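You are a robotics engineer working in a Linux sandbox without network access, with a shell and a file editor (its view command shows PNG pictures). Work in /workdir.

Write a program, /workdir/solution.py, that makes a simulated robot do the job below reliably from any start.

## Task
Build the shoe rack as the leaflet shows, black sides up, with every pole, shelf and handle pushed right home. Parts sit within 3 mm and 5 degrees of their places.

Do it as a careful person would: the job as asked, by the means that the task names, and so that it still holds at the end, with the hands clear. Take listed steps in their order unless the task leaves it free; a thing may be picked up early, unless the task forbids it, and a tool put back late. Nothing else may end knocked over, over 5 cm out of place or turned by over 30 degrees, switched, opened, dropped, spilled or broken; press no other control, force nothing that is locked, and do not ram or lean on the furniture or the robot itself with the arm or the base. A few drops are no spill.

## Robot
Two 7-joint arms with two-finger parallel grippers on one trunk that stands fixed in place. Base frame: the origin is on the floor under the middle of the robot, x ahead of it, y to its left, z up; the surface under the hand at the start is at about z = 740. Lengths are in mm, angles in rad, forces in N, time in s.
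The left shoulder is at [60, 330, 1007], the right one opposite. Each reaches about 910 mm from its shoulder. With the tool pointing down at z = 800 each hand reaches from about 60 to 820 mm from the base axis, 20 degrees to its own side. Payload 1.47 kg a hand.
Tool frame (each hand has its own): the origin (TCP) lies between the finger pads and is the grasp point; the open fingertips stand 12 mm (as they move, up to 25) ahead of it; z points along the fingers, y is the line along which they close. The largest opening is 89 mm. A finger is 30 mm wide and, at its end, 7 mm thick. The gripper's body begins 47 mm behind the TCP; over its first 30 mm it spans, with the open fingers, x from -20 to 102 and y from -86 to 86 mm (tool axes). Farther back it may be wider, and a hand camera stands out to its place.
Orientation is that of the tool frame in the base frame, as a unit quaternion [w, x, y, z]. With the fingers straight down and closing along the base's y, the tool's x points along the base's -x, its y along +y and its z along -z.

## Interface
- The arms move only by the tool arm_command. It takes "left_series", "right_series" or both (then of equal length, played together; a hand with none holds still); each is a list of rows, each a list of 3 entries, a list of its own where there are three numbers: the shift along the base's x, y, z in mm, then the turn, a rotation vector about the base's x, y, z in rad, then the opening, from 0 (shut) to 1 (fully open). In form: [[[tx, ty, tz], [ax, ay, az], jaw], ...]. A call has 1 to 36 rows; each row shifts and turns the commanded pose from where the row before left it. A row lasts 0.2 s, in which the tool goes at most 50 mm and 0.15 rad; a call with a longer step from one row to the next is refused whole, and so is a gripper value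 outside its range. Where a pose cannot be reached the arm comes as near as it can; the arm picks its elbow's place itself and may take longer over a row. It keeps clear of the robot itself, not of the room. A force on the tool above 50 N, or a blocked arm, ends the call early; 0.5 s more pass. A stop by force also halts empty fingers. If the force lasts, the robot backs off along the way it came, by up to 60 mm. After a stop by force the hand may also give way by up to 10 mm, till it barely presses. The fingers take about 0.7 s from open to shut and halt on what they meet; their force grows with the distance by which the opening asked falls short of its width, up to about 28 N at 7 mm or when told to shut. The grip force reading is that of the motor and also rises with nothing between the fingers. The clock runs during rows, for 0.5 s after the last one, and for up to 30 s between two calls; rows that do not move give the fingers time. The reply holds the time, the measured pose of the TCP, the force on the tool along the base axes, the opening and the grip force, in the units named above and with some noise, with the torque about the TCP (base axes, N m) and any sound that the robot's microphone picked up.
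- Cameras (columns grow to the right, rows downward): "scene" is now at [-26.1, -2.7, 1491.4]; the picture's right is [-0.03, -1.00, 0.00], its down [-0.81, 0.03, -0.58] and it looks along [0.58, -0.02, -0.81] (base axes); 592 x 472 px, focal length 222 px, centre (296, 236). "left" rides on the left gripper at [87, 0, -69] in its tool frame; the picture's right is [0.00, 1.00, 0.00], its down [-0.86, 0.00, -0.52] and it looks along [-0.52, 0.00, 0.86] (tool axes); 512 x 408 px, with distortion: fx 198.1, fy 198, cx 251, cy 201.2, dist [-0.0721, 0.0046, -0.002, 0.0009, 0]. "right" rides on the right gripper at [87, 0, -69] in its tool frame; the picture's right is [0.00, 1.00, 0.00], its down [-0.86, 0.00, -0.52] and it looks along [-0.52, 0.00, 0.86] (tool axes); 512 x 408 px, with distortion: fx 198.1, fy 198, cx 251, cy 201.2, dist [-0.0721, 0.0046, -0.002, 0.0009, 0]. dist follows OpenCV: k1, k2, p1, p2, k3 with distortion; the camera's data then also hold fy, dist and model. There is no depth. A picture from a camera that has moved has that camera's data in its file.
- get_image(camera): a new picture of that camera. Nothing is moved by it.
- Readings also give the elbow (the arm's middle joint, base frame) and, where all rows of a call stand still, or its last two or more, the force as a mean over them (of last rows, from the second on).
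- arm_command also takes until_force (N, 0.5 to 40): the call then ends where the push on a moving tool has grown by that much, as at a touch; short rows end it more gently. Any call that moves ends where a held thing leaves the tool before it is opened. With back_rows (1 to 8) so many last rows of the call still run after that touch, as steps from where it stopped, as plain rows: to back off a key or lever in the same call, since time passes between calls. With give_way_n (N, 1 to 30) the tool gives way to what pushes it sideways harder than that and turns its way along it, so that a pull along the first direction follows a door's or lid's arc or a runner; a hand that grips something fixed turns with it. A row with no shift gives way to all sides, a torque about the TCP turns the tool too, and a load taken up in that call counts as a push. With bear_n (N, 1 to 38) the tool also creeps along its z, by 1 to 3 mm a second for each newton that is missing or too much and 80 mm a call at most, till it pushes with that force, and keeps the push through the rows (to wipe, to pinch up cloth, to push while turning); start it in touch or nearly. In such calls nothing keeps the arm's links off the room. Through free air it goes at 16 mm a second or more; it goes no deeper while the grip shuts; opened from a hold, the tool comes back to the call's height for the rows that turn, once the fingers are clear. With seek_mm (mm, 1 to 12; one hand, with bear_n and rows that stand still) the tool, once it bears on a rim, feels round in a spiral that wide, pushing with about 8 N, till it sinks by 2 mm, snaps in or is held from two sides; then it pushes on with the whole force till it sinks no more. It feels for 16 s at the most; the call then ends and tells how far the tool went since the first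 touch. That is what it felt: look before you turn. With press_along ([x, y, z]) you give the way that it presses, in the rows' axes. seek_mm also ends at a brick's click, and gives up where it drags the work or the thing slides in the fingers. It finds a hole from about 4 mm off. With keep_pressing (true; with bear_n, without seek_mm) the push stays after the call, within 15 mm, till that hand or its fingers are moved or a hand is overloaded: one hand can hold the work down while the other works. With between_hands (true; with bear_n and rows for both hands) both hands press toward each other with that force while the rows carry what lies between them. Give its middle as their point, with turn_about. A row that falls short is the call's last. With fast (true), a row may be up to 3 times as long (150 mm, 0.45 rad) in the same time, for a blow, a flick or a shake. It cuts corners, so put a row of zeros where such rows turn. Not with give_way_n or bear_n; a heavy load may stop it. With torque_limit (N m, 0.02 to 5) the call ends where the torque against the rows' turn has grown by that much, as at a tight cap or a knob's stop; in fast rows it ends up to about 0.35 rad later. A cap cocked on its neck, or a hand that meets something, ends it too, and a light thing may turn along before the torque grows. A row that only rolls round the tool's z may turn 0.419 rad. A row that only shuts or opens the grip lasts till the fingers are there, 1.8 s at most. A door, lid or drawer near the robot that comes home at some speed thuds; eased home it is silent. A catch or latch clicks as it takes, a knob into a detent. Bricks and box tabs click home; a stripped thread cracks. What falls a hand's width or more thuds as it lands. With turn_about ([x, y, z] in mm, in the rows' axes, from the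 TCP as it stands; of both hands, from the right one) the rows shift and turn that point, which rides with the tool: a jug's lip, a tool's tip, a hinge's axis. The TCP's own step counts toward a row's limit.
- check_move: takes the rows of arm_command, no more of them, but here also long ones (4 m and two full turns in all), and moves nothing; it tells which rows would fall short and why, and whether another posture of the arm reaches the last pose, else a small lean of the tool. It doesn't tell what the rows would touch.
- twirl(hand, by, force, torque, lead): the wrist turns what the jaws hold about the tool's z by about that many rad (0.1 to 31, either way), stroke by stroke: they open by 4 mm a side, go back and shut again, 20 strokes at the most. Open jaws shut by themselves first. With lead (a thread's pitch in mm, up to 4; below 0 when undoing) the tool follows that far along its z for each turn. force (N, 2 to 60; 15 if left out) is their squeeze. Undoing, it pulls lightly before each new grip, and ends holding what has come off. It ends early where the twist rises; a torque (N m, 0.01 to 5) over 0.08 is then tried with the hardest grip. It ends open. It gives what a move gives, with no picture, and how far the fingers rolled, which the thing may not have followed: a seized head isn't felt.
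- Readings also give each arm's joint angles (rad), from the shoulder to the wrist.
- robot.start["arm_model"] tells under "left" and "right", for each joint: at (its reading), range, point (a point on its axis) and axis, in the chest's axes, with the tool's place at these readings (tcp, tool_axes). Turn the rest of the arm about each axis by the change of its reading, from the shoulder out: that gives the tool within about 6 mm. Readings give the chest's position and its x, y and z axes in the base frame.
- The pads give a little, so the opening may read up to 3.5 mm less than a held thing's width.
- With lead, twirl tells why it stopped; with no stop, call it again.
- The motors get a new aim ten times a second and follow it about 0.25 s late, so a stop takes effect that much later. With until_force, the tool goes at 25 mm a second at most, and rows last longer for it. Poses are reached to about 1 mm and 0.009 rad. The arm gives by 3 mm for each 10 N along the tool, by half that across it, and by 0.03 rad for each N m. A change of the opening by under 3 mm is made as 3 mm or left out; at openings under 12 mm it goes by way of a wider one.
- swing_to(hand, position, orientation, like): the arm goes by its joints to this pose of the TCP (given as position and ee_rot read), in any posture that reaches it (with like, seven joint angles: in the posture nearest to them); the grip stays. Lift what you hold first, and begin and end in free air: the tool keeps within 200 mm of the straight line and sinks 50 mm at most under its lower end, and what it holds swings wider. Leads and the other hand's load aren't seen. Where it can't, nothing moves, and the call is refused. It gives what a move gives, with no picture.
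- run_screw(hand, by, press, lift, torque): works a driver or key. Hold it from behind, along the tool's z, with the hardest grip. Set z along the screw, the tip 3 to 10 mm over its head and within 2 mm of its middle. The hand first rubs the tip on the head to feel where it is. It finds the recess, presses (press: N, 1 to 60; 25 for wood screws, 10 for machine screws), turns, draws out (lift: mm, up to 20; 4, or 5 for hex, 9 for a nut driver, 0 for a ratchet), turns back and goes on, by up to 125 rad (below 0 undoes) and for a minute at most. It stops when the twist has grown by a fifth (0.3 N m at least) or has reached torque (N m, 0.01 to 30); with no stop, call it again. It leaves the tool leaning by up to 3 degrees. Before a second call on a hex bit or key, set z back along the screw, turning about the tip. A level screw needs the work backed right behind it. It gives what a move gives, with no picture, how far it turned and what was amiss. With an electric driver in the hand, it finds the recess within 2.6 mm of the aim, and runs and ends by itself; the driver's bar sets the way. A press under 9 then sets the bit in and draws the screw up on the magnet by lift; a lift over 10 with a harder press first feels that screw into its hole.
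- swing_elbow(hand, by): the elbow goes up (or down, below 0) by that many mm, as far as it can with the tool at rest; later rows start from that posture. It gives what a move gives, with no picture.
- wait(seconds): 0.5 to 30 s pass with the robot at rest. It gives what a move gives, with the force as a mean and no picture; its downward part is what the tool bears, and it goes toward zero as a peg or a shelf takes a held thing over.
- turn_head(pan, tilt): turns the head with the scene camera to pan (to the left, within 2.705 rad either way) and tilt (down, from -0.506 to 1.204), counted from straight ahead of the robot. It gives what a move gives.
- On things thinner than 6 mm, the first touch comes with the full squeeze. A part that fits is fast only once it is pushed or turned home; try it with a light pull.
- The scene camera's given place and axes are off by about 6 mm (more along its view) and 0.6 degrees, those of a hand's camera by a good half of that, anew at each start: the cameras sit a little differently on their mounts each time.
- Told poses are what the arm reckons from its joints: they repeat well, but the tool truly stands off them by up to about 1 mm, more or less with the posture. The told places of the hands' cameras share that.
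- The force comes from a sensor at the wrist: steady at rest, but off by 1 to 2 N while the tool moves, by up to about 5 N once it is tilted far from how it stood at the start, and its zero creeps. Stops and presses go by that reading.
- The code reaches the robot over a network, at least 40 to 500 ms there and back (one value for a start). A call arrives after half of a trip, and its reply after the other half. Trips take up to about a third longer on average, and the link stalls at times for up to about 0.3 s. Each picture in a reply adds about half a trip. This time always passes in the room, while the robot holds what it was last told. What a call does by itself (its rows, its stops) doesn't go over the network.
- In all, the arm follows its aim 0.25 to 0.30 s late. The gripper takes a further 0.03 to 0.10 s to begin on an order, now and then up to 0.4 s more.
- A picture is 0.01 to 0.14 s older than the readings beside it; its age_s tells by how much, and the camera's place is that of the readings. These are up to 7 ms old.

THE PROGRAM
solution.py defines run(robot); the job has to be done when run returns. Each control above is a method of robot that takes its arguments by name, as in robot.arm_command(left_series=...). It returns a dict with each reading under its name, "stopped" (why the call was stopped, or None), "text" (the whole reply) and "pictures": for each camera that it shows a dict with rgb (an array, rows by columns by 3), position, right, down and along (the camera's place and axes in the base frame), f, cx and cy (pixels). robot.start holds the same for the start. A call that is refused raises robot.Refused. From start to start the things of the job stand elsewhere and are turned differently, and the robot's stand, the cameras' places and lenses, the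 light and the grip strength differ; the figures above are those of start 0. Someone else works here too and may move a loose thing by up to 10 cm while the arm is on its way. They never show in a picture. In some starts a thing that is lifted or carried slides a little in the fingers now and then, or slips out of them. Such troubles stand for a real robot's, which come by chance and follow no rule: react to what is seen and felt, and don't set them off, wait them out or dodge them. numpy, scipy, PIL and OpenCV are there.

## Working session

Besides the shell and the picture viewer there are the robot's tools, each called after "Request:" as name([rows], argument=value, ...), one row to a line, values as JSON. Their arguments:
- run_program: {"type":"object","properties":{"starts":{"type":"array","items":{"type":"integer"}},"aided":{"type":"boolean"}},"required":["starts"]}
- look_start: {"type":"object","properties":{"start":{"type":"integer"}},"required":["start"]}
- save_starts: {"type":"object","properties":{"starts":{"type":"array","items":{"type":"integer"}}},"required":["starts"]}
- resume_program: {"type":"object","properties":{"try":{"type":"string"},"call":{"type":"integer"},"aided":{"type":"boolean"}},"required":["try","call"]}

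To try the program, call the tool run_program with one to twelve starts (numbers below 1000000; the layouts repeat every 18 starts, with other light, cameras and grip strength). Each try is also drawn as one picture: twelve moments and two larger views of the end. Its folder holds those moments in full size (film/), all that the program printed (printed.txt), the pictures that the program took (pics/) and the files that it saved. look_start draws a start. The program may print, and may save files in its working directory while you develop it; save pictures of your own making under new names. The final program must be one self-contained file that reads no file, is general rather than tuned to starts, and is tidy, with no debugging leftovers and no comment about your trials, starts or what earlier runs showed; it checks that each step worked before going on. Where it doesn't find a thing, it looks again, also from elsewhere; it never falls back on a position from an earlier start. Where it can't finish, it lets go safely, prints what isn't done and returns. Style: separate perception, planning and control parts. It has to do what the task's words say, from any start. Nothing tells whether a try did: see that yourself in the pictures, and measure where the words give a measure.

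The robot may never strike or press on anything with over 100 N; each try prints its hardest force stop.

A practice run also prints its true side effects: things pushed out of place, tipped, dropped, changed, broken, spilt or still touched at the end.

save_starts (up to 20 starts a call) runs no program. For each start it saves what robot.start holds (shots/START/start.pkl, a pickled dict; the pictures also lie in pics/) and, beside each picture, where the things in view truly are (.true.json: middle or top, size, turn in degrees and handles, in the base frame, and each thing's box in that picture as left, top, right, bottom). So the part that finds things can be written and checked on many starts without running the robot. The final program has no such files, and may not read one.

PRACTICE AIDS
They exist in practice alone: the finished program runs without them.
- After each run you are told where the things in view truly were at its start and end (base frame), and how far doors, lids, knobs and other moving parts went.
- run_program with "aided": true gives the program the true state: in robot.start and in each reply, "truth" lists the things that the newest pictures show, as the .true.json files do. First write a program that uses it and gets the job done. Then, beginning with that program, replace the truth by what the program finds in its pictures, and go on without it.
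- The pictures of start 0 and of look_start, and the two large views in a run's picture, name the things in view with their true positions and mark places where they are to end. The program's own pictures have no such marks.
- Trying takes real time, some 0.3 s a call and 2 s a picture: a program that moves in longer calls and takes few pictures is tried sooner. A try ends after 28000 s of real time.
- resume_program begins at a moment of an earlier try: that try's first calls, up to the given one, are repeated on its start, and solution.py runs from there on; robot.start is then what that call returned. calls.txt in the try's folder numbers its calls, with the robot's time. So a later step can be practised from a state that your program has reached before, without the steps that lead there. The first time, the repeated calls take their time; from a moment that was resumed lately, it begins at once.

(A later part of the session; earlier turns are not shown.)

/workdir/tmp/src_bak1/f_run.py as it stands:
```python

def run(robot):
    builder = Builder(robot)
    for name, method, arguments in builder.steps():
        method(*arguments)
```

```bash
cd /workdir; cat src/d_move.py src/f_run.py src/dev.py tools/mk.py
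```

```text
# ======================================================================================
# Control
# ======================================================================================

FULL_OPENING = 89.0
MAX_ROWS = 36


class Load:
    """A part in a hand."""

    def __init__(self, tool, part, rods, source, width):
        self.taken_at = tool                   # the hand's pose when it gripped
        self.pose = inverse(tool) @ part       # the part's pose in the tool frame
        self.rods = rods                       # (start, end, radius) of rods that cover it, in its own frame
        self.source = source                   # its name in the layout
        self.width = width                     # the opening read when it is held

    def balls(self):
        return np.vstack([rod_balls(*place(self.pose, [a, b]), radius) for a, b, radius in self.rods])


class Arms:
    """Moves the hands. Rows count from the commanded pose, so that pose is tracked as the aim."""

    def __init__(self, robot):
        self.robot = robot
        self.reading = robot.start
        self.aim = {hand: self.pose(hand) for hand in HANDS}
        self.jaw = {hand: 1.0 for hand in HANDS}
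        self.load = {hand: None for hand in HANDS}

    def pose(self, hand):
        w, x, y, z = self.reading[hand + "_ee_rot"]
        return shift(self.reading[hand + "_position"]) @ turn(Rotation.from_quat([x, y, z, w]).as_rotvec())

    def force(self, hand):
        return np.array(self.reading[hand + "_contact_force"], float)

    def opening(self, hand):
        return self.reading[hand + "_opening"]

    def elbow(self, hand):
        return np.array(self.reading[hand + "_elbow"], float)

    def send(self, hand, rows, **options):
        """Plays rows. Returns False if they were cut short, and raises if a part was lost."""
        for first in range(0, len(rows), MAX_ROWS):
            self.reading = self.robot.arm_command(**{hand + "_series": rows[first:first + MAX_ROWS]}, **options)
            cut_short = self.reading["stopped"] or "out of reach" in self.reading["text"]
            if cut_short:
                self.aim[hand] = self.pose(hand)
            self.check_loads()
            if cut_short:
                return False
        return True

    def check_loads(self):
        for hand, load in self.load.items():
            if load and self.opening(hand) < load.width / 2:
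                self.load[hand] = None
                raise Mishap(f"the part slipped out of the {hand} hand")

    def follow(self, hand, path, stride=40.0, twist=0.13, **options):
        """Goes through poses in straight lines, at stride mm a row. Returns False if stopped."""
        rows = []
        for goal in path:
            offset, rotation = difference(self.aim[hand], goal)
            count = int(max(np.linalg.norm(offset) / stride, np.linalg.norm(rotation) / twist)) + 1
            rows += [[(offset / count).tolist(), (rotation / count).tolist(), self.jaw[hand]]] * count
            if goal is not path[-1]:
                rows.append(self.still(hand))
            self.aim[hand] = goal
        return self.send(hand, rows, **options)

    def still(self, hand):
        return [[0, 0, 0], [0, 0, 0], self.jaw[hand]]

    def travel(self, hand, path, stride=40.0, twist=0.13):
        """Goes through free air, and makes sure that the hand arrives."""
        for _ in range(3):
            self.follow(hand, path, stride, twist)
            offset, rotation = difference(self.pose(hand), path[-1])
            if self.reading["stopped"]:
                raise Mishap(f"the {hand} arm was stopped on its way: {self.reading['stopped']}")
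            if np.linalg.norm(offset) < 2 and np.linalg.norm(rotation) < 0.015:
                return
            self.aim[hand], path = self.pose(hand), path[-1:]
        if np.linalg.norm(offset) > 6:
            raise Mishap(f"the {hand} arm did not get to where it was sent")

    def move_by(self, hand, offset, stride=15.0, **options):
        return self.follow(hand, [shift(offset) @ self.aim[hand]], stride, **options)

    def align(self, hand, goal, points, tolerance=0.4):
        """Corrects the hand until these points of the tool frame are where goal would put them."""
        points = np.atleast_2d(points)
        for _ in range(4):
            placed, wanted = place(self.pose(hand), points), place(goal, points)
            if np.linalg.norm(placed - wanted, axis=1).max() < tolerance:
                return
            rotation = difference(self.pose(hand), goal)[1] * (len(points) > 1)
            fix = shift(np.mean(wanted - placed, axis=0)) @ turn(rotation, placed.mean(axis=0))
            self.follow(hand, [fix @ self.aim[hand]], 10.0)

    def grip(self, hand, opening):
        """Sets the opening in mm (0 grips firmly), and returns the opening read."""
        self.jaw[hand] = min(opening / FULL_OPENING, 1.0)
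        self.send(hand, [self.still(hand)] * 3)
        return self.opening(hand)

    def take(self, hand, part, rods, source, widths):
        """Grips a part. Returns whether the opening is one of those that fit it."""
        width = self.grip(hand, 0)
        if widths[0] < width < widths[1]:
            self.load[hand] = Load(self.pose(hand), part, rods, source, width)
        return self.load[hand] is not None

    def release(self, hand, opening):
        self.load[hand] = None
        self.grip(hand, opening)

    def touch(self, hand, offset, force=3.0, stride=2.0):
        """Moves by offset till the hand meets something. Returns whether it did."""
        return not self.move_by(hand, offset, stride, until_force=force)

    def press(self, hand, point, force, lowest, free_force):
        """Pushes a point of the tool frame straight down, till the force or the height is reached.

        The arm gives sideways under load, which is made up for at each step. Returns the point's
        height and the force at the end, and then takes the load off.
        """
        start = self.pose(hand)
        for _ in range(20):
            pose = self.pose(hand)
            spot, push = place(pose, point), self.force(hand)[2] - free_force[2]
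            if push > force - 3 or spot[2] < lowest + 0.3:
                break
            sink = np.clip((force - push) / 2.8, 1, 8)
            drift = (place(start, point) - spot) * (1, 1, 0)
            fix = shift(drift - sink * UP) @ turn(difference(pose, start)[1], spot)
            if not self.follow(hand, [fix @ self.aim[hand]], 3.0):
                break
        height, push = place(self.pose(hand), point)[2], self.force(hand)[2] - free_force[2]
        self.follow(hand, [self.pose(hand)], 6.0)
        return height, push

    def swing_to(self, hand, pose, bearing):
        """Goes by the joints to a pose with the camera outward, with the elbow right above the arm."""
        x, y, z, w = Rotation.from_matrix(pose[:3, :3]).as_quat()
        upright = [-SIDE[hand] * bearing, -0.5, 0.0, 1.9, 0.0, 1.7, 0.0]
        try:
            self.reading = self.robot.swing_to(hand=hand, position=origin_of(pose).tolist(), orientation=[w, x, y, z],
                                               like=upright)
            self.aim[hand] = self.pose(hand)
        except self.robot.Refused:
            self.travel(hand, [pose])

    def raise_elbow(self, hand):
        with contextlib.suppress(self.robot.Refused):
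            self.reading = self.robot.swing_elbow(hand=hand, by=250)



def run(robot):
    not_done = Builder(robot).build()
    print("Not done: " + "; ".join(not_done) + "." if not_done else "The shoe rack is built.")

# ---------------------------------------------------------------- development harness
import pickle, os, time, traceback, functools
np.set_printoptions(precision=1, suppress=True, linewidth=200)
class Spy:
    def __init__(s, robot): s.r=robot; s.n=0; s.start=robot.start; s.Refused=robot.Refused; s.npic=0; s.t=0; s.truth=None
    def __getattr__(s, name):
        f=getattr(s.r,name)
        def g(**kw):
            s.n+=1; r=f(**kw)
            if 'truth' in r: s.truth=r['truth']
            if not T0 and s.truth and name=='get_image': T0.extend(s.truth)
            s.t=r.get('clock',s.t)
            if name!='get_image':
                for l in r['text'].split('\n'):
                    if not l.startswith(('clock','left_','right_','chest','head pan','left joints allow','right joints allow','stops so far')) and 'changed by as much as was asked' not in l: log('  >>',l[:200])
            return r
        return g
SPY=None; BUILDER=None; T0=[]; LOG=open('log.txt','w')
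def log(*a): print('[%d|%.0f]'%(SPY.n,SPY.t),*a,file=LOG,flush=True)
def fmt(v):
    if isinstance(v,np.ndarray) and v.shape==(4,4):
        return '<%.1f %.1f %.1f y%.2f z(%.3f %.3f %.3f)>'%(*v[:3,3],yaw_of(v)/DEG,*v[:3,2])
    if isinstance(v,(tuple,list)): return '('+', '.join(fmt(x) for x in v)+')'
    if isinstance(v,dict): return '{'+', '.join('%s:%s'%(k,fmt(x)) for k,x in v.items())+'}'
    if isinstance(v,(float,np.floating)): return '%.3f'%v
    if isinstance(v,View): return 'V%s'%getattr(v,'id','')
    if callable(v): return getattr(v,'__name__','f')
    return str(v)
def trace(name,owner=None,args=False,after=None):
    f=getattr(owner,name) if owner else globals()[name]
    @functools.wraps(f)
    def g(*a,**k):
        r=f(*a,**k)
        log(name,fmt(a[1 if owner else 0:]) if args else '','->',fmt(r),after(*a) if after else '')
        return r
    if owner: setattr(owner,name,g)
    else: globals()[name]=g
def swivel(s,hand):
    m=SPY.start['arm_model'][hand]; q=s.reading[hand+'_joint angles']; T=np.eye(4)
    for a,p,at,qq in list(zip(m['axis'],m['point'],m['at'],q))[:4]: T=T@turn(unit(a)*(qq-at),np.array(p))
    S=np.array(m['point'][0]); W=place(T,m['point'][5])-S; E=place(T,m['point'][3])-S; w=unit(W); e=unit(E-w*(E@w)); up=unit(UP-w*w[2])
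    return SIDE[hand]*np.arctan2(e@np.cross(up,w),e@up)/DEG
def armstate(s,hand,*a):
    r=s.reading; return '%s at %s F%s T%s o%.1f j3 %.2f j7 %.2f sw%.0f'%(hand,fmt(s.pose(hand)),s.force(hand),r[hand+'_wrist_torque'],s.opening(hand),r[hand+'_joint angles'][2],r[hand+'_joint angles'][6],swivel(s,hand))
for n in [n for n in list(globals()) if n.startswith('find_') and n!='find_bore']+['solve_mount']: trace(n)
for n in ('travel','align','grip','touch','press','swing_to','raise_elbow'): trace(n,Arms,after=armstate)
trace('best_stance',Planner); trace('track_rack',Builder); trace('press_home',Builder)
_route=Planner.route
def route(s,hand,start,goal,opening,load=None,ignore=()):
    r=_route(s,hand,start,goal,opening,load,ignore); path=[start]+r
    ps=np.array([blend(a,b,k/12) for a,b in zip(path,path[1:]) for k in range(13)])
    log('route',[tuple(np.round(origin_of(p)).astype(int).tolist()) for p in r],'gap %.0f stretch %.0f'%(s.gaps(hand,ps,opening,load,ignore).min(),s.stretch(hand,ps).max())); return r
Planner.route=route
_vinit=View.__init__
def vinit(s,picture,pose=None):
    _vinit(s,picture,pose); s.picture=picture; s.id=SPY.n
View.__init__=vinit
def saveview(v,name,**kw):
    p={k:x for k,x in v.picture.items() if k!='rgb'}
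    cv2.imwrite('v%04d.png'%v.id,v.picture['rgb'][:,:,::-1]); pickle.dump(dict(picture=p,pose=v.pose,name=name,truth=SPY.truth,**kw),open('v%04d.pkl'%v.id,'wb')); log('view',v.id,name)
    l=BUILDER and name in HANDS and BUILDER.arms.load[name]
    if l and SPY.truth:
        kind,mid={'hole':('pole',(0,0,79)),'slot':('panel',(0,0,-60)),'spare':('shelf',(0,0,23)),'spare handle':('handle',(25,0,0))}.get(l.source[0],('pole',(0,0,79)))
        c=place(kw['tool']@l.pose,mid); ts=[t for t in SPY.truth if t['name'].endswith(kind)]
        if ts:
            t=min(ts,key=lambda t:np.linalg.norm(t['centre']-c)); log('   HELD',kind,'truth-belief',np.array(t['centre'])-c,'tilt',t['tilt'],'yaw',t['yaw'])
    if SPY.truth and TRUTH: log('   truth',' '.join('%s%s|%s,%s'%(t['name'].split()[-1][:2],[int(c) for c in t['centre']],t['yaw'],t['tilt']) for t in SPY.truth if t['name'].split()[-1] in TRUTH and not any(u['name']==t['name'] and np.linalg.norm(np.subtract(u['centre'],t['centre']))<4 for u in T0)))
_fh=Cameras.from_hand; _ov=Cameras.overview
def fh(s,hand,tool,opening):
    v=_fh(s,hand,tool,opening); saveview(v,hand,tool=tool,opening=opening); return v
def ov(s,*a):
    v=_ov(s,*a); saveview(v,'scene'); return v
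Cameras.from_hand=fh; Cameras.overview=ov
def getstate(b):
    return dict(layout=b.layout.__dict__,aim=b.arms.aim,jaw=b.arms.jaw,load={h:l and l.__dict__ for h,l in b.arms.load.items()},reading={k:v for k,v in b.arms.reading.items() if k not in('pictures','truth')},
      cameras={k:v for k,v in b.cameras.__dict__.items() if k!='robot'},own={k:v for k,v in b.__dict__.items() if k not in('arms','cameras','layout','planner','robot','steps')},n=SPY.n)
def restore_loads(b,st):
    for h,l in st.get('load',{}).items():
        if l: b.arms.load[h]=Load.__new__(Load); b.arms.load[h].__dict__.update(l)
def run(robot):
    global SPY,BUILDER
    SPY=Spy(robot); first=0
    if RESUME:
        st=pickle.load(open(RESUME,'rb')); SPY.start=st['start']; first=st['step']; SPY.n=st['n']
    b=BUILDER=Builder(SPY)
    if RESUME:
        b.layout.__dict__.update(st['layout']); b.arms.aim=st['aim']; b.arms.jaw=st['jaw']; b.arms.reading=st['reading']; restore_loads(b,st); b.cameras.__dict__.update(st['cameras']); b.__dict__.update(st['own'])
    t0=time.process_time(); steps=b.steps()
    def wrap(i,name,method):
        def g(*a):
            if not os.path.exists('s%02d.pkl'%i): pickle.dump(dict(getstate(b),start=SPY.start,step=i),open('s%02d.pkl'%i,'wb'))
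            log('=====',i,name)
            try: return method(*a)
            except Exception as e:
                log('EXC',traceback.format_exc()[-900:] if not isinstance(e,Mishap) else repr(e)); print('(step',i,'call %d)'%SPY.n,end=' '); raise
        return g
    todo=[(name,wrap(i,name,m),a) for i,(name,m,a) in enumerate(steps)][first:STOP]
    b.steps=lambda: todo
    if STOP: b.withdraw=lambda hand: None
    nsteps=len(todo)
    print('NOT DONE',b.build()[:1])
    pickle.dump(dict(getstate(b),start=SPY.start,step=first+nsteps),open('s%02d.pkl'%(first+nsteps),'wb'))
    print('calls',SPY.n,'clock',SPY.t,'cpu %.0f'%(time.process_time()-t0))
#!/usr/bin/env python3
"""mk.py final | mk.py [resume=RUN:STEP] [stop=N] [truth=pole,shelf]"""
import sys,pickle,glob,types
src=''.join(open(f'/workdir/src/{p}.py').read() for p in ('a_head','b_see','c_plan','d_move','e_job','f_run'))
if 'final' not in sys.argv:
    o=dict(a.split('=') for a in sys.argv[1:]); res=None
    if 'resume' in o:
        r,s=o['resume'].split(':'); d=glob.glob('/workdir/runs/%03d_*'%int(r))[0]; res='%s/s%02d.pkl'%(d,int(s))
        print('try',d.split('/')[-1],'call',pickle.load(open(res,'rb'))['n'])
    src+='\nRESUME=%r\nSTOP=%s\nTRUTH=%r\n'%(res,o.get('stop','None'),o.get('truth','').split(',') if 'truth' in o else None)+open('/workdir/src/dev.py').read()
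    if 'extra' in o: src+=open(o['extra']).read()
open('/workdir/solution.py','w').write(src)
compile(src,'solution.py','exec')
```

```bash
cd /workdir; head -c 29000 src/e_job.py
```

```text
# ======================================================================================
# The job
# ======================================================================================

FINGERTIPS = np.array([0, 0, fingertip_reach(0)])
FINGER_HALF_WIDTH = 15.0
POLE_GRIP = 25.0           # how far under its top a pole is held
SHELF_GRIP_LEAN = 7 * DEG  # leaning outward, the fingers bear the shelf's overhang without slipping
HOME = 2.0                 # how far above its seat a pressed part may be felt
TRIES = 5

POLE_RODS = [((0, 0, 5), (0, 0, POLE_LENGTH - 5), POLE_RADIUS)]
PANEL_RODS = [((-HALF_SPAN, 0, -z), (HALF_SPAN, 0, -z), 10) for z in (10, 60, 110)]
SHELF_RODS = [(corner(x, 1, 23), corner(x, -1, 23), 23) for x in (-0.9, 0, 0.9)]
HANDLE_RODS = [((x, HALF_SPAN, 0), (x, -HALF_SPAN, 0), 9) for x in (-8, 22, HANDLE_HEIGHT)]


class Builder:
    """Builds the rack in the leaflet's order. Each hand serves its own end of the rack.

    A step goes on from whatever state it finds, so after a mishap it is simply called again.
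    """

    def __init__(self, robot):
        self.arms = Arms(robot)
        self.cameras = Cameras(robot, self.arms.aim)
        self.layout = Layout()
        self.planner = Planner(robot, self.layout)
        self.at_rest = {hand: False for hand in HANDS}

    def steps(self):
        """The steps as (name, method, arguments)."""
        steps = [("finding the parts", self.survey, ())]
        steps += [(f"checking the {hand} camera", self.calibrate, (hand,)) for hand in HANDS]
        for storey in (0, 1):
            for hand, x_sign in itertools.product(HANDS, (-1, 1)):
                name = f"{'front' if x_sign < 0 else 'rear'} {hand} pole on shelf {storey + 1}"
                steps.append((name, self.fit_pole, (hand, storey, (x_sign, SIDE[hand]))))
            steps += [(f"{hand} panel on shelf {storey + 1}", self.fit_panel, (hand, storey)) for hand in HANDS[::-1]]
            steps.append((f"shelf {storey + 2}", self.fit_shelf, (HANDS[storey], storey + 1)))
        return steps + [(f"{hand} handle", self.fit_handle, (hand,)) for hand in HANDS]

    def build(self):
        """Does the steps, and leaves the hands empty and clear. Returns the names of the steps not done."""
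        steps = self.steps()
        while steps and self.attempt(*steps[0]):
            del steps[0]
        for hand in HANDS:
            self.attempt(f"clearing the {hand} hand", self.withdraw, (hand,))
        return [name for name, _, _ in steps]

    def attempt(self, name, method, arguments):
        for _ in range(TRIES):
            try:
                method(*arguments)
                return True
            except (Mishap, self.arms.robot.Refused) as trouble:
                print(f"{name}: {trouble}")
        return False

    # ---- getting about ----

    def look(self, hand):
        return self.cameras.from_hand(hand, self.arms.pose(hand), self.arms.opening(hand))

    def go(self, hand, goal, ignore=(), stride=40.0):
        load, balls = self.arms.load[hand], None
        if load:
            ignore, balls = [*ignore, load.source], load.balls()
        route = self.planner.route(hand, self.arms.aim[hand], goal, self.arms.opening(hand), balls, ignore)
        self.at_rest[hand] = False
        self.arms.travel(hand, route, stride)
        if self.planner.elbow_droop(hand, goal, self.arms.elbow(hand)) > 15:
            self.arms.raise_elbow(hand)

    def rest(self, hand):
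        if not self.at_rest[hand]:
            self.go(hand, self.planner.rest(hand))
            self.at_rest[hand] = True

    def put_back(self, hand):
        """Sets what the hand holds down where it was taken from."""
        load = self.arms.load[hand]
        self.go(hand, shift(135 * UP) @ load.taken_at, stride=20.0)
        self.arms.touch(hand, -140 * UP, 3.0, 4.5)
        self.arms.release(hand, load.width + 8)
        self.arms.move_by(hand, 70 * UP)

    def withdraw(self, hand):
        if self.arms.load[hand]:
            self.put_back(hand)
        self.rest(hand)

    # ---- finding things ----

    def survey(self):
        for hand in HANDS:
            pose = self.planner.rest(hand)
            self.arms.swing_to(hand, pose, self.planner.bearing(hand, origin_of(pose)))
        for pan, tilt in ((0, 0), (0.25, 0.1), (-0.25, 0.1)):
            if self.find_parts(self.cameras.overview(pan, tilt)):
                self.layout.fence_off_leaflet()
                return
        self.layout.rack = None
        raise Mishap("not all parts were found")

    def find_parts(self, view):
        """Enters in the layout roughly where the parts are. Returns whether all showed clearly."""
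        layout, scores = self.layout, []

        def find(outline, guess, reach, yaw_reach, contrast):
            pose, score = find_on_table(view, outline, guess, reach, yaw_reach * DEG, 8, contrast)
            scores.append(score)
            return pose

        layout.rack = find(cloth_outline, level((500, 0, TABLE_Z), 0), (160, 240), 25, 0.12)
        layout.block = find(block_outline, layout.rack @ shift(240, 0, 0), (120, 200), 35, 0.3)
        for hand, side in SIDE.items():
            layout.stands[hand] = find(stand_outline, layout.rack @ shift(60, side * 300, 0), (200, 100), 25, 0.3)
            beyond = layout.rack @ shift(60, side * 500, 0) @ turn(side * 90 * DEG * UP)
            layout.spare_shelves[hand] = find(cloth_outline, beyond, (140, 220), 25, 0.12)
            layout.spare_handles[hand] = layout.rack @ shift(-220, side * 135, COLLAR_RADIUS)
        return min(scores) > 0.2

    def calibrate(self, hand):
        """Finds how the hand's camera sits, from views of the base shelf's sockets."""
        self.rest(OTHER[hand])
        self.arms.grip(hand, 0)
        layout, sightings = self.layout, []
        for swing, tilt, distance, inward in ((0, 20, 330, 130), (80, 5, 270, 0), (-80, 5, 270, 60),
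                                              (-30, 35, 270, 30), (10, 0, 250, 0)):
            target = place(layout.rack_end(0, SIDE[hand]), (0, -SIDE[hand] * inward, 0))
            heading = self.planner.bearing(hand, target) + SIDE[hand] * swing * DEG
            self.go(hand, viewing_pose(target, heading, tilt * DEG, distance))
            view = self.look(hand)
            found = find_shelf(view, layout.rack)
            if found:
                layout.rack, sockets = found
                sightings += [(view.pose, signs, unit((spot - view.eye) @ view.pose[:3, :3])) for signs, spot in sockets.items()]
        if len(sightings) < 8:
            raise Mishap("too few sockets of the base shelf were seen")
        step, rack, misfit = solve_mount(sightings, layout.rack)
        if misfit > 1.0:
            raise Mishap("the views of the base shelf do not agree")
        layout.rack, self.cameras.mount[hand] = rack, nudge(self.cameras.mount[hand], step)
        layout.block = self.find_fixture(hand, "block", block_outline, layout.block, 0.7)
        layout.stands[hand] = self.find_fixture(hand, "panel stand", stand_outline, layout.stands[hand], 0.4)

    def find_fixture(self, hand, name, outline, guess, clear_score):
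        """Finds a wooden fixture from right above it, or else from other sides."""
        target = origin_of(guess) + 30 * UP
        for swing, tilt, distance in ((0, 20, 320), (-25, 30, 350), (25, 25, 350)):
            heading = (yaw_of(guess) + self.planner.bearing(hand, target)) / 2 + swing * DEG
            self.go(hand, self.planner.within_reach(hand, viewing_pose(target, heading, tilt * DEG, distance, 14 * DEG)))
            pose, score = find_on_table(self.look(hand), outline, guess, 70, 10 * DEG, 5, 0.3)
            if score > clear_score:
                return pose
        raise Mishap(f"the {name} was not found")

    def track_rack(self, hand):
        """Finds the rack again by its top shelf. Returns how far it had moved."""
        layout = self.layout
        before = layout.shelf(layout.top_level)
        pose, support = find_shelf_outline(self.look(hand), before)
        if support < 0.35:
            raise Mishap("the rack was not found")
        layout.rack = pose @ shift(-layout.top_level * TIER * UP)
        return np.linalg.norm(difference(before, pose)[0])

    def sight_socket(self, hand, storey, signs):
        """Finds an open socket of the rack's top shelf, and with it the rack."""
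        layout, view = self.layout, self.look(hand)
        sockets = find_sockets(view, layout.shelf(storey), 10, [c for c in CORNERS if (storey, c) not in layout.rack_poles])
        if signs not in sockets:
            self.go(hand, self.planner.within_reach(hand, shift(80 * UP) @ self.arms.aim[hand]))
            self.track_rack(hand)
            raise Mishap("the socket was not where it was expected")
        layout.rack = settle_on_sockets(view, layout.shelf(storey), sockets) @ shift(-storey * TIER * UP)
        return sockets[signs]

    # ---- pressing ----

    def press_home(self, hand, top, dome, ignore, force):
        """Presses with the shut fingertips on a spot that is at top once the part is home.

        dome is the spot's radius, or 0 where it is flat. Returns how far above home it ends.
        """
        arms = self.arms
        if arms.jaw[hand] > 0:
            arms.grip(hand, 0)
        contact = FINGERTIPS if dome else FINGERTIPS - FINGER_HALF_WIDTH * AHEAD

        def approach(heading, tilt):
            touching = tool_pose(top - dome * UP, heading, tilt) @ shift(-contact - dome * UP)
            return [shift(rise * UP) @ touching for rise in (22, 0)]

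        tilts = [tilt * DEG for tilt in (5, 10, 15, 20, 25, 30)]
        hover, home = approach(*self.planner.best_stance(hand, top, approach, 0, tilts, ignore, swings=(0, -30, 30)))
        self.go(hand, hover, ignore)
        arms.align(hand, hover, contact, 1.0)
        free, wanted = arms.force(hand), place(home, contact)[2]
        arms.touch(hand, -28 * UP, 3.0, 2.5)
        height, push = arms.press(hand, contact, force, wanted - 8, free)
        arms.travel(hand, [hover], 10.0)
        if height < wanted - 4:
            raise Mishap("the part was not under the fingers that were to press it")
        return height - wanted

    # ---- poles ----

    def fit_pole(self, hand, storey, signs):
        self.rest(OTHER[hand])
        if (storey, signs) not in self.layout.rack_poles:
            if not self.arms.load[hand]:
                self.fetch_pole(hand)
            self.insert_pole(hand, storey, signs)
        top, name = self.layout.pole_top(storey, signs), ("pole", storey, signs)
        if not any(self.press_home(hand, top, POLE_RADIUS, [name], force) < HOME for force in (35.0, 45.0)):
            raise Mishap("the pole did not go home")

    def track_block(self, hand, empty_holes):
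        outline = functools.partial(block_outline, empty_holes=empty_holes)
        self.layout.block, _ = fit(self.look(hand), outline, self.layout.block, (2, 2, 0, 0, 0, 0.005))

    def fetch_pole(self, hand):
        """Draws a pole from the block. A pole's frame is at its lower tip."""
        layout, arms = self.layout, self.arms
        own = [hole for hole in layout.full_holes if (hole < 4) == (hand == "left")]
        hole = min(own, key=lambda hole: abs(hole - 3.5))

        def approach(heading, tilt):
            spot = layout.hole_floor(hole) + (POLE_LENGTH - POLE_GRIP) * UP
            return [tool_pose(spot + rise * UP, heading, tilt) for rise in (60, 0)]

        arms.grip(hand, 30)
        tilts = [tilt * DEG for tilt in (15, 20, 10, 25, 30, 5, 35)]
        stance = self.planner.best_stance(hand, layout.hole_floor(hole), approach, 30, tilts, [("hole", hole)])
        self.go(hand, approach(*stance)[0])
        self.track_block(hand, layout.empty_holes())
        hover, grasp = approach(*stance)
        if arms.follow(hand, [grasp], 5.0, until_force=5.0):
            arms.align(hand, grasp, np.zeros(3), 0.7)
            arms.take(hand, level(layout.hole_floor(hole), stance[0]), POLE_RODS, ("hole", hole), (7, 12))
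        load = arms.load[hand]
        if not load:
            arms.grip(hand, 30)
            arms.travel(hand, [hover], 15.0)
            raise Mishap("no pole came between the fingers")
        arms.move_by(hand, (BLOCK_SIZE[2] - BLOCK_FLOOR + 30) * UP, 6.0)
        self.track_block(hand, layout.empty_holes() + [hole])
        tip = layout.hole_floor(hole) + (arms.pose(hand)[2, 3] - load.taken_at[2, 3]) * UP
        load.pose = inverse(arms.pose(hand)) @ level(tip, stance[0])

    def insert_pole(self, hand, storey, signs):
        layout, arms, load = self.layout, self.arms, self.arms.load[hand]
        socket, tip = layout.socket(storey, signs), origin_of(load.pose)

        def above_socket(heading, tilt):
            return [level(socket + rise * UP, heading) @ inverse(load.pose) for rise in (20, -SOCKET_DEPTH)]

        heading, _ = self.planner.best_stance(hand, socket, above_socket, 10, [0], swings=(0, -20, 20, -40, 40))
        self.go(hand, level(socket + 25 * UP, heading) @ shift(-45, 0, 0) @ inverse(load.pose))
        socket = self.sight_socket(hand, storey, signs)
        hover = level(socket + 4 * UP, heading) @ inverse(load.pose)
        arms.travel(hand, [shift(12 * UP) @ hover, hover], 15.0)
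        arms.align(hand, hover, tip, 0.6)
        if not arms.touch(hand, -17 * UP, 4.0) or place(arms.pose(hand), tip)[2] > socket[2] - 3.5:
            arms.travel(hand, [shift(12 * UP) @ hover], 10.0)
            raise Mishap("the pole did not go into its socket")
        arms.touch(hand, -14 * UP, 19.0)
        arms.release(hand, 26)
        layout.full_holes.remove(load.source[1])
        layout.rack_poles.append((storey, signs))
        arms.move_by(hand, (POLE_GRIP + 42) * UP)

    # ---- panels ----

    def fit_panel(self, hand, storey):
        self.rest(OTHER[hand])
        if not self.arms.load[hand]:
            self.fetch_panel(hand, storey)
        self.slide_panel_on(hand, storey)

    def fetch_panel(self, hand, storey):
        """Draws a panel off its stand. A panel's frame is in the middle of its top edge."""
        layout, arms = self.layout, self.arms
        source = ("slot", hand, min(layout.full_slots[hand]))
        start, end = layout.slot(*source[1:]), layout.rack_end(storey, SIDE[hand]) @ shift(PANEL_HEIGHT * UP)
        holds = [tool_pose((offset, 0, 3), 0, tilt * DEG) for offset in (0, -25, 25, -50) for tilt in (5, 15, 25)]
        paths = [[start, shift(130 * UP) @ start], [shift(POLE_LENGTH * UP) @ end, end]]
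        hold = self.planner.best_hold(hand, holds, paths, 24, [source])
        arms.grip(hand, 40)
        for vantage in (tool_pose((-20, 0, 90), 0, 15 * DEG), tool_pose((-30, 0, 130), 0, 20 * DEG)):
            self.go(hand, start @ vantage)
            panel = find_panel(self.look(hand), start, 10)
            if panel is not None:
                break
        else:
            raise Mishap("the panel was not on its stand")
        arms.grip(hand, 24)
        hover = panel @ shift(32 * UP) @ hold
        self.go(hand, hover, [source])
        if arms.follow(hand, [panel @ hold], 5.0, until_force=4.0):
            arms.align(hand, panel @ hold, np.zeros(3), 0.7)
            arms.take(hand, panel, PANEL_RODS, source, (0.7, 4))
        if not arms.load[hand]:
            arms.grip(hand, 24)
            arms.travel(hand, [hover], 15.0)
            raise Mishap("the panel did not come between the fingers")
        arms.move_by(hand, 130 * UP, 15.0)

    def slide_panel_on(self, hand, storey):
        layout, arms, load, side = self.layout, self.arms, self.arms.load[hand], SIDE[hand]
        over_poles = POLE_LENGTH - SOCKET_DEPTH + 10

        def hand_at(outward, rise):
            return layout.rack_end(storey, side) @ shift(0, side * outward, PANEL_HEIGHT + rise) @ inverse(load.pose)

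        self.go(hand, hand_at(45, over_poles))
        self.track_rack(hand)
        hover = hand_at(0, over_poles)
        arms.travel(hand, [hover], 15.0)
        arms.align(hand, hover, place(load.pose, [(s * HALF_SPAN, 0, -PANEL_HEIGHT) for s in (1, -1)]), 1.0)
        arms.touch(hand, -(over_poles + 4) * UP, 3.0, 4.5)
        if arms.pose(hand)[2, 3] > hand_at(0, 20)[2, 3]:
            arms.travel(hand, [hover], 15.0)
            raise Mishap("the panel did not slide down the poles")
        arms.release(hand, 24)
        layout.full_slots[hand].remove(load.source[2])
        layout.rack_panels.append((storey, side))
        arms.move_by(hand, 70 * UP)

    # ---- shelves ----

    def fit_shelf(self, hand, storey):
        layout, watcher = self.layout, OTHER[hand]
        if layout.top_level < storey:
            self.watch_end(watcher, storey)
            if not self.arms.load[hand]:
                self.watch_end(hand, storey)
                self.track_rack(hand)
                self.fetch_shelf(hand)
            self.set_shelf_on(hand, storey)
        left_over = [self.press_home(presser, place(layout.shelf(storey), corner(0, SIDE[presser], END_BAR_TOP)), 0,
                                     [("shelf", storey)], 45.0) for presser in (watcher, hand, watcher, hand)]
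        if max(left_over[2:]) > HOME:
            raise Mishap("the shelf did not go home")

    def watch_end(self, hand, storey):
        """Brings the hand's camera over its end of the rack, clear of a shelf that comes to this storey."""
        target = place(self.layout.rack_end(storey, SIDE[hand]), (0, -SIDE[hand] * 30, 25))

        def pose_for(heading, tilt):
            return [viewing_pose(target, heading, tilt, 250, 14 * DEG)]

        tilts = [tilt * DEG for tilt in (20, 30, 40, 50)]
        self.go(hand, pose_for(*self.planner.best_stance(hand, target, pose_for, 60, tilts, swings=(0, -20, 20)))[0])
        self.arms.grip(hand, 60)

    def fetch_shelf(self, hand):
        """Lifts the hand's spare shelf by its near end bar."""
        layout, arms, side, source = self.layout, self.arms, SIDE[hand], ("spare", hand)
        hold = turn(-side * SHELF_GRIP_LEAN * AHEAD, corner(0, side, 30)) @ tool_pose(corner(0, side, 66), 0, 0)
        for vantage in (tool_pose(corner(-0.2, side, 150), 0, 15 * DEG), tool_pose(corner(-0.2, 0.5 * side, 330), 0, 15 * DEG),
                        tool_pose(corner(-0.2, side, 150), 0, 15 * DEG)):
            self.go(hand, layout.spare_shelves[hand] @ vantage)
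            found = find_shelf(self.look(hand), layout.spare_shelves[hand])
            if found:
                shelf = layout.spare_shelves[hand] = found[0]
                if all((x, side) in found[1] for x in (1, -1)):
                    break
        else:
            raise Mishap("the shelf was not found")
        arms.grip(hand, 21)
        self.go(hand, shelf @ hold, [source])
        if not find_sockets(self.look(hand), shelf, 2, [(1, side)]):
            raise Mishap("the shelf was no longer where it had been seen")
        arms.align(hand, shelf @ hold, FINGERTIPS, 0.6)
        arms.touch(hand, 26 * arms.aim[hand][:3, 2], 2.0)
        if place(inverse(shelf) @ arms.pose(hand), FINGERTIPS)[2] < END_BAR_TOP - 6:
            arms.grip(hand, 17)
            arms.touch(hand, 4 * arms.aim[hand][:3, 2], 2.0)
            arms.take(hand, shelf, SHELF_RODS, source, (10.5, 15))
        if not arms.load[hand]:
            arms.grip(hand, 21)
            arms.move_by(hand, 40 * UP)
            raise Mishap("the end bar did not come between the fingers")
        arms.move_by(hand, 40 * UP, 8.0)

    def set_shelf_on(self, hand, storey):
        """Swings the shelf over the poles, lines it up under the other hand's camera, and sets it on them."""
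        layout, arms, load, side, watcher = self.layout, self.arms, self.arms.load[hand], SIDE[hand], OTHER[hand]
        near, far, near_goal = corner(0, side), corner(0, -side), origin_of(layout.rack_end(storey, side))
        raised = turn(-side * 6 * DEG * AHEAD, near)
        carried = shift((SOCKET_DEPTH + 25) * UP) @ layout.shelf(storey) @ raised
        standby = load.taken_at @ load.pose @ raised
        lift = (place(carried, near) - place(standby, near)) * UP - np.clip(place(standby, near)[0] - 300, 0, 50) * AHEAD
        arms.travel(hand, [shift(lift) @ standby @ inverse(load.pose)], 20.0, 0.05)
        if self.track_rack(watcher) > 10:
            raise Mishap("the rack had moved")
        home = shelf_between(near_goal, origin_of(layout.rack_end(storey, -side)), side, layout.rack[:3, 0])
        arms.travel(hand, [carried @ inverse(load.pose)], 20.0, 0.08)
        for rise in (12, 5, 4):
            believed = arms.pose(hand) @ load.pose
            seen = find_held_shelf(self.look(watcher), believed, side)
            if seen is None:
                raise Mishap("the shelf's far end was not seen")
            load.pose = inverse(arms.pose(hand)) @ shelf_between(place(believed, near), place(seen, far), side, believed[:3, 0])
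            hover = shift((SOCKET_DEPTH + rise) * UP) @ home @ inverse(load.pose)
            arms.follow(hand, [hover], 8.0, 0.03)
        arms.align(hand, hover, place(load.pose, [near, far]), 1.0)
        arms.touch(hand, -18 * UP, 4.0)
        arms.touch(hand, -6 * UP, 12.0)
        seen = find_held_shelf(self.look(watcher), arms.pose(hand) @ load.pose, side)
        astray = seen is None or np.linalg.norm((place(seen, far) - place(home, far))[:2]) > 4.5
        if astray or not 0 < place(arms.pose(hand) @ load.pose, near)[2] - near_goal[2] < SOCKET_DEPTH - 3:
            arms.move_by(hand, 30 * UP, 8.0)
            raise Mishap("the shelf did not settle on the poles")
        arms.release(hand, 19)
        del layout.spare_shelves[hand]
        layout.top_level = storey
        arms.move_by(hand, 45 * UP)

    # ---- handles ----

    def fit_handle(self, hand):
        layout, side = self.layout, SIDE[hand]
        self.rest(OTHER[hand])
        if side not in layout.rack_handles:
            if not self.arms.load[hand]:
                self.fetch_handle(hand)
            self.insert_handle(hand)
        tops = [place(layout.rack_end(2, side), (x, 0, HANDLE_HEIGHT + HANDLE_RADIUS)) for x in (0, 65, -65)]
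        left_over = [self.press_home(hand, top, 0, [("handle", side)], force) for top, force in zip(tops, (45, 38, 38))]
        if max(left_over[1:]) > HOME:
            raise Mishap("the handle did not go home")

    def fetch_handle(self, hand):
        """Picks up a handle by the middle of its bar, with the camera toward the leg that is to be the rear one."""
        layout, arms, side = self.layout, self.arms, SIDE[hand]
        bar = np.array([HANDLE_HEIGHT, 0, HANDLE_RADIUS - COLLAR_RADIUS])

        def above_bar(height, lean, tilt=0):
            return turn(-lean * DEG * LEFT, bar) @ tool_pose(bar + height * UP, side * 90 * DEG, tilt * DEG)

        arms.grip(hand, 26)
        for vantage, reach, yaw_reach in ((above_bar(150, 15, 15), (70, 90), 20), (above_bar(260, 15, 20), 160, 180)):
            self.go(hand, layout.spare_handles[hand] @ vantage)
            handle = find_handle(self.look(hand), layout.spare_handles[hand], reach, yaw_reach * DEG)
            if handle is not None:
                break
        else:
            raise Mishap("the handle was not found")
        layout.spare_handles[hand] = handle
        holds = [above_bar(19, lean) for lean in (3, 7, 12)]
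        hover = shift(35 * UP) @ handle @ self.planner.best_hold(hand, holds, [[shift(60 * UP) @ handle, handle]], 26, ["table"])
        self.go(hand, hover, ["table"])
        if find_handle(self.look(hand), handle, 1, 0) is None:
            raise Mishap("the handle was no longer where it had been seen")
        arms.align(hand, hover, FINGERTIPS, 0.7)
        arms.touch(hand, -41 * UP, 2.0, 3.0)
        if place(arms.pose(hand), FINGERTIPS)[2] < TABLE_Z + 7:
            arms.move_by(hand, 1.0 * UP)
            arms.take(hand, handle @ turn(1.3 * DEG * LEFT), HANDLE_RODS, ("spare handle", hand), (12, 17))
        if not arms.load[hand]:
            arms.grip(hand, 26)
            arms.travel(hand, [hover], 15.0)
            raise Mishap("the handle did not come between the fingers")
        arms.move_by(hand, 60 * UP, 10.0)
        beside = place(layout.rack_end(1, side), (-220, side * 90, 100))
        self.go(hand, moved_to(arms.aim[hand], beside))

    def insert_handle(self, hand):
        layout, arms, load, side = self.layout, self.arms, self.arms.load[hand], SIDE[hand]

        def hand_at(ahead, outward, rise):
            standing = frame((ahead, side * outward, PEG_LENGTH + rise), side * LEFT, UP)
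            return layout.rack_end(2, side) @ standing @ inverse(load.pose)

        self.go(hand, hand_at(-70, -30, 30))
        seen = find_held_handle(self.look(hand), arms.pose(hand) @ load.pose, side)
        if seen is None:
            raise Mishap("the handle was not seen in the hand")
        load.pose = inverse(arms.pose(hand)) @ seen
        arms.travel(hand, [hand_at(15, 30, 25)], 25.0)
        self.sight_socket(hand, 2, (1, side))
        hover, pegs = hand_at(0, 0, 4), place(load.pose, [(-PEG_LENGTH, y, 0) for y in (HALF_SPAN, -HALF_SPAN)])
        arms.travel(hand, [hand_at(0, 0, 15), hover], 15.0)
        arms.align(hand, hover, pegs, 0.8)
        if not arms.touch(hand, -17 * UP, 4.0) or arms.pose(hand)[2, 3] > hand_at(0, 0, -3.5)[2, 3]:
            arms.travel(hand, [hand_at(0, 0, 20)], 10.0)
            raise Mishap("the handle did not go into its sockets")
        arms.touch(hand, -12 * UP, 18.0)
        arms.release(hand, 30)
        layout.rack_handles.append(side)
        arms.move_by(hand, -60 * arms.aim[hand][:3, 2])
```

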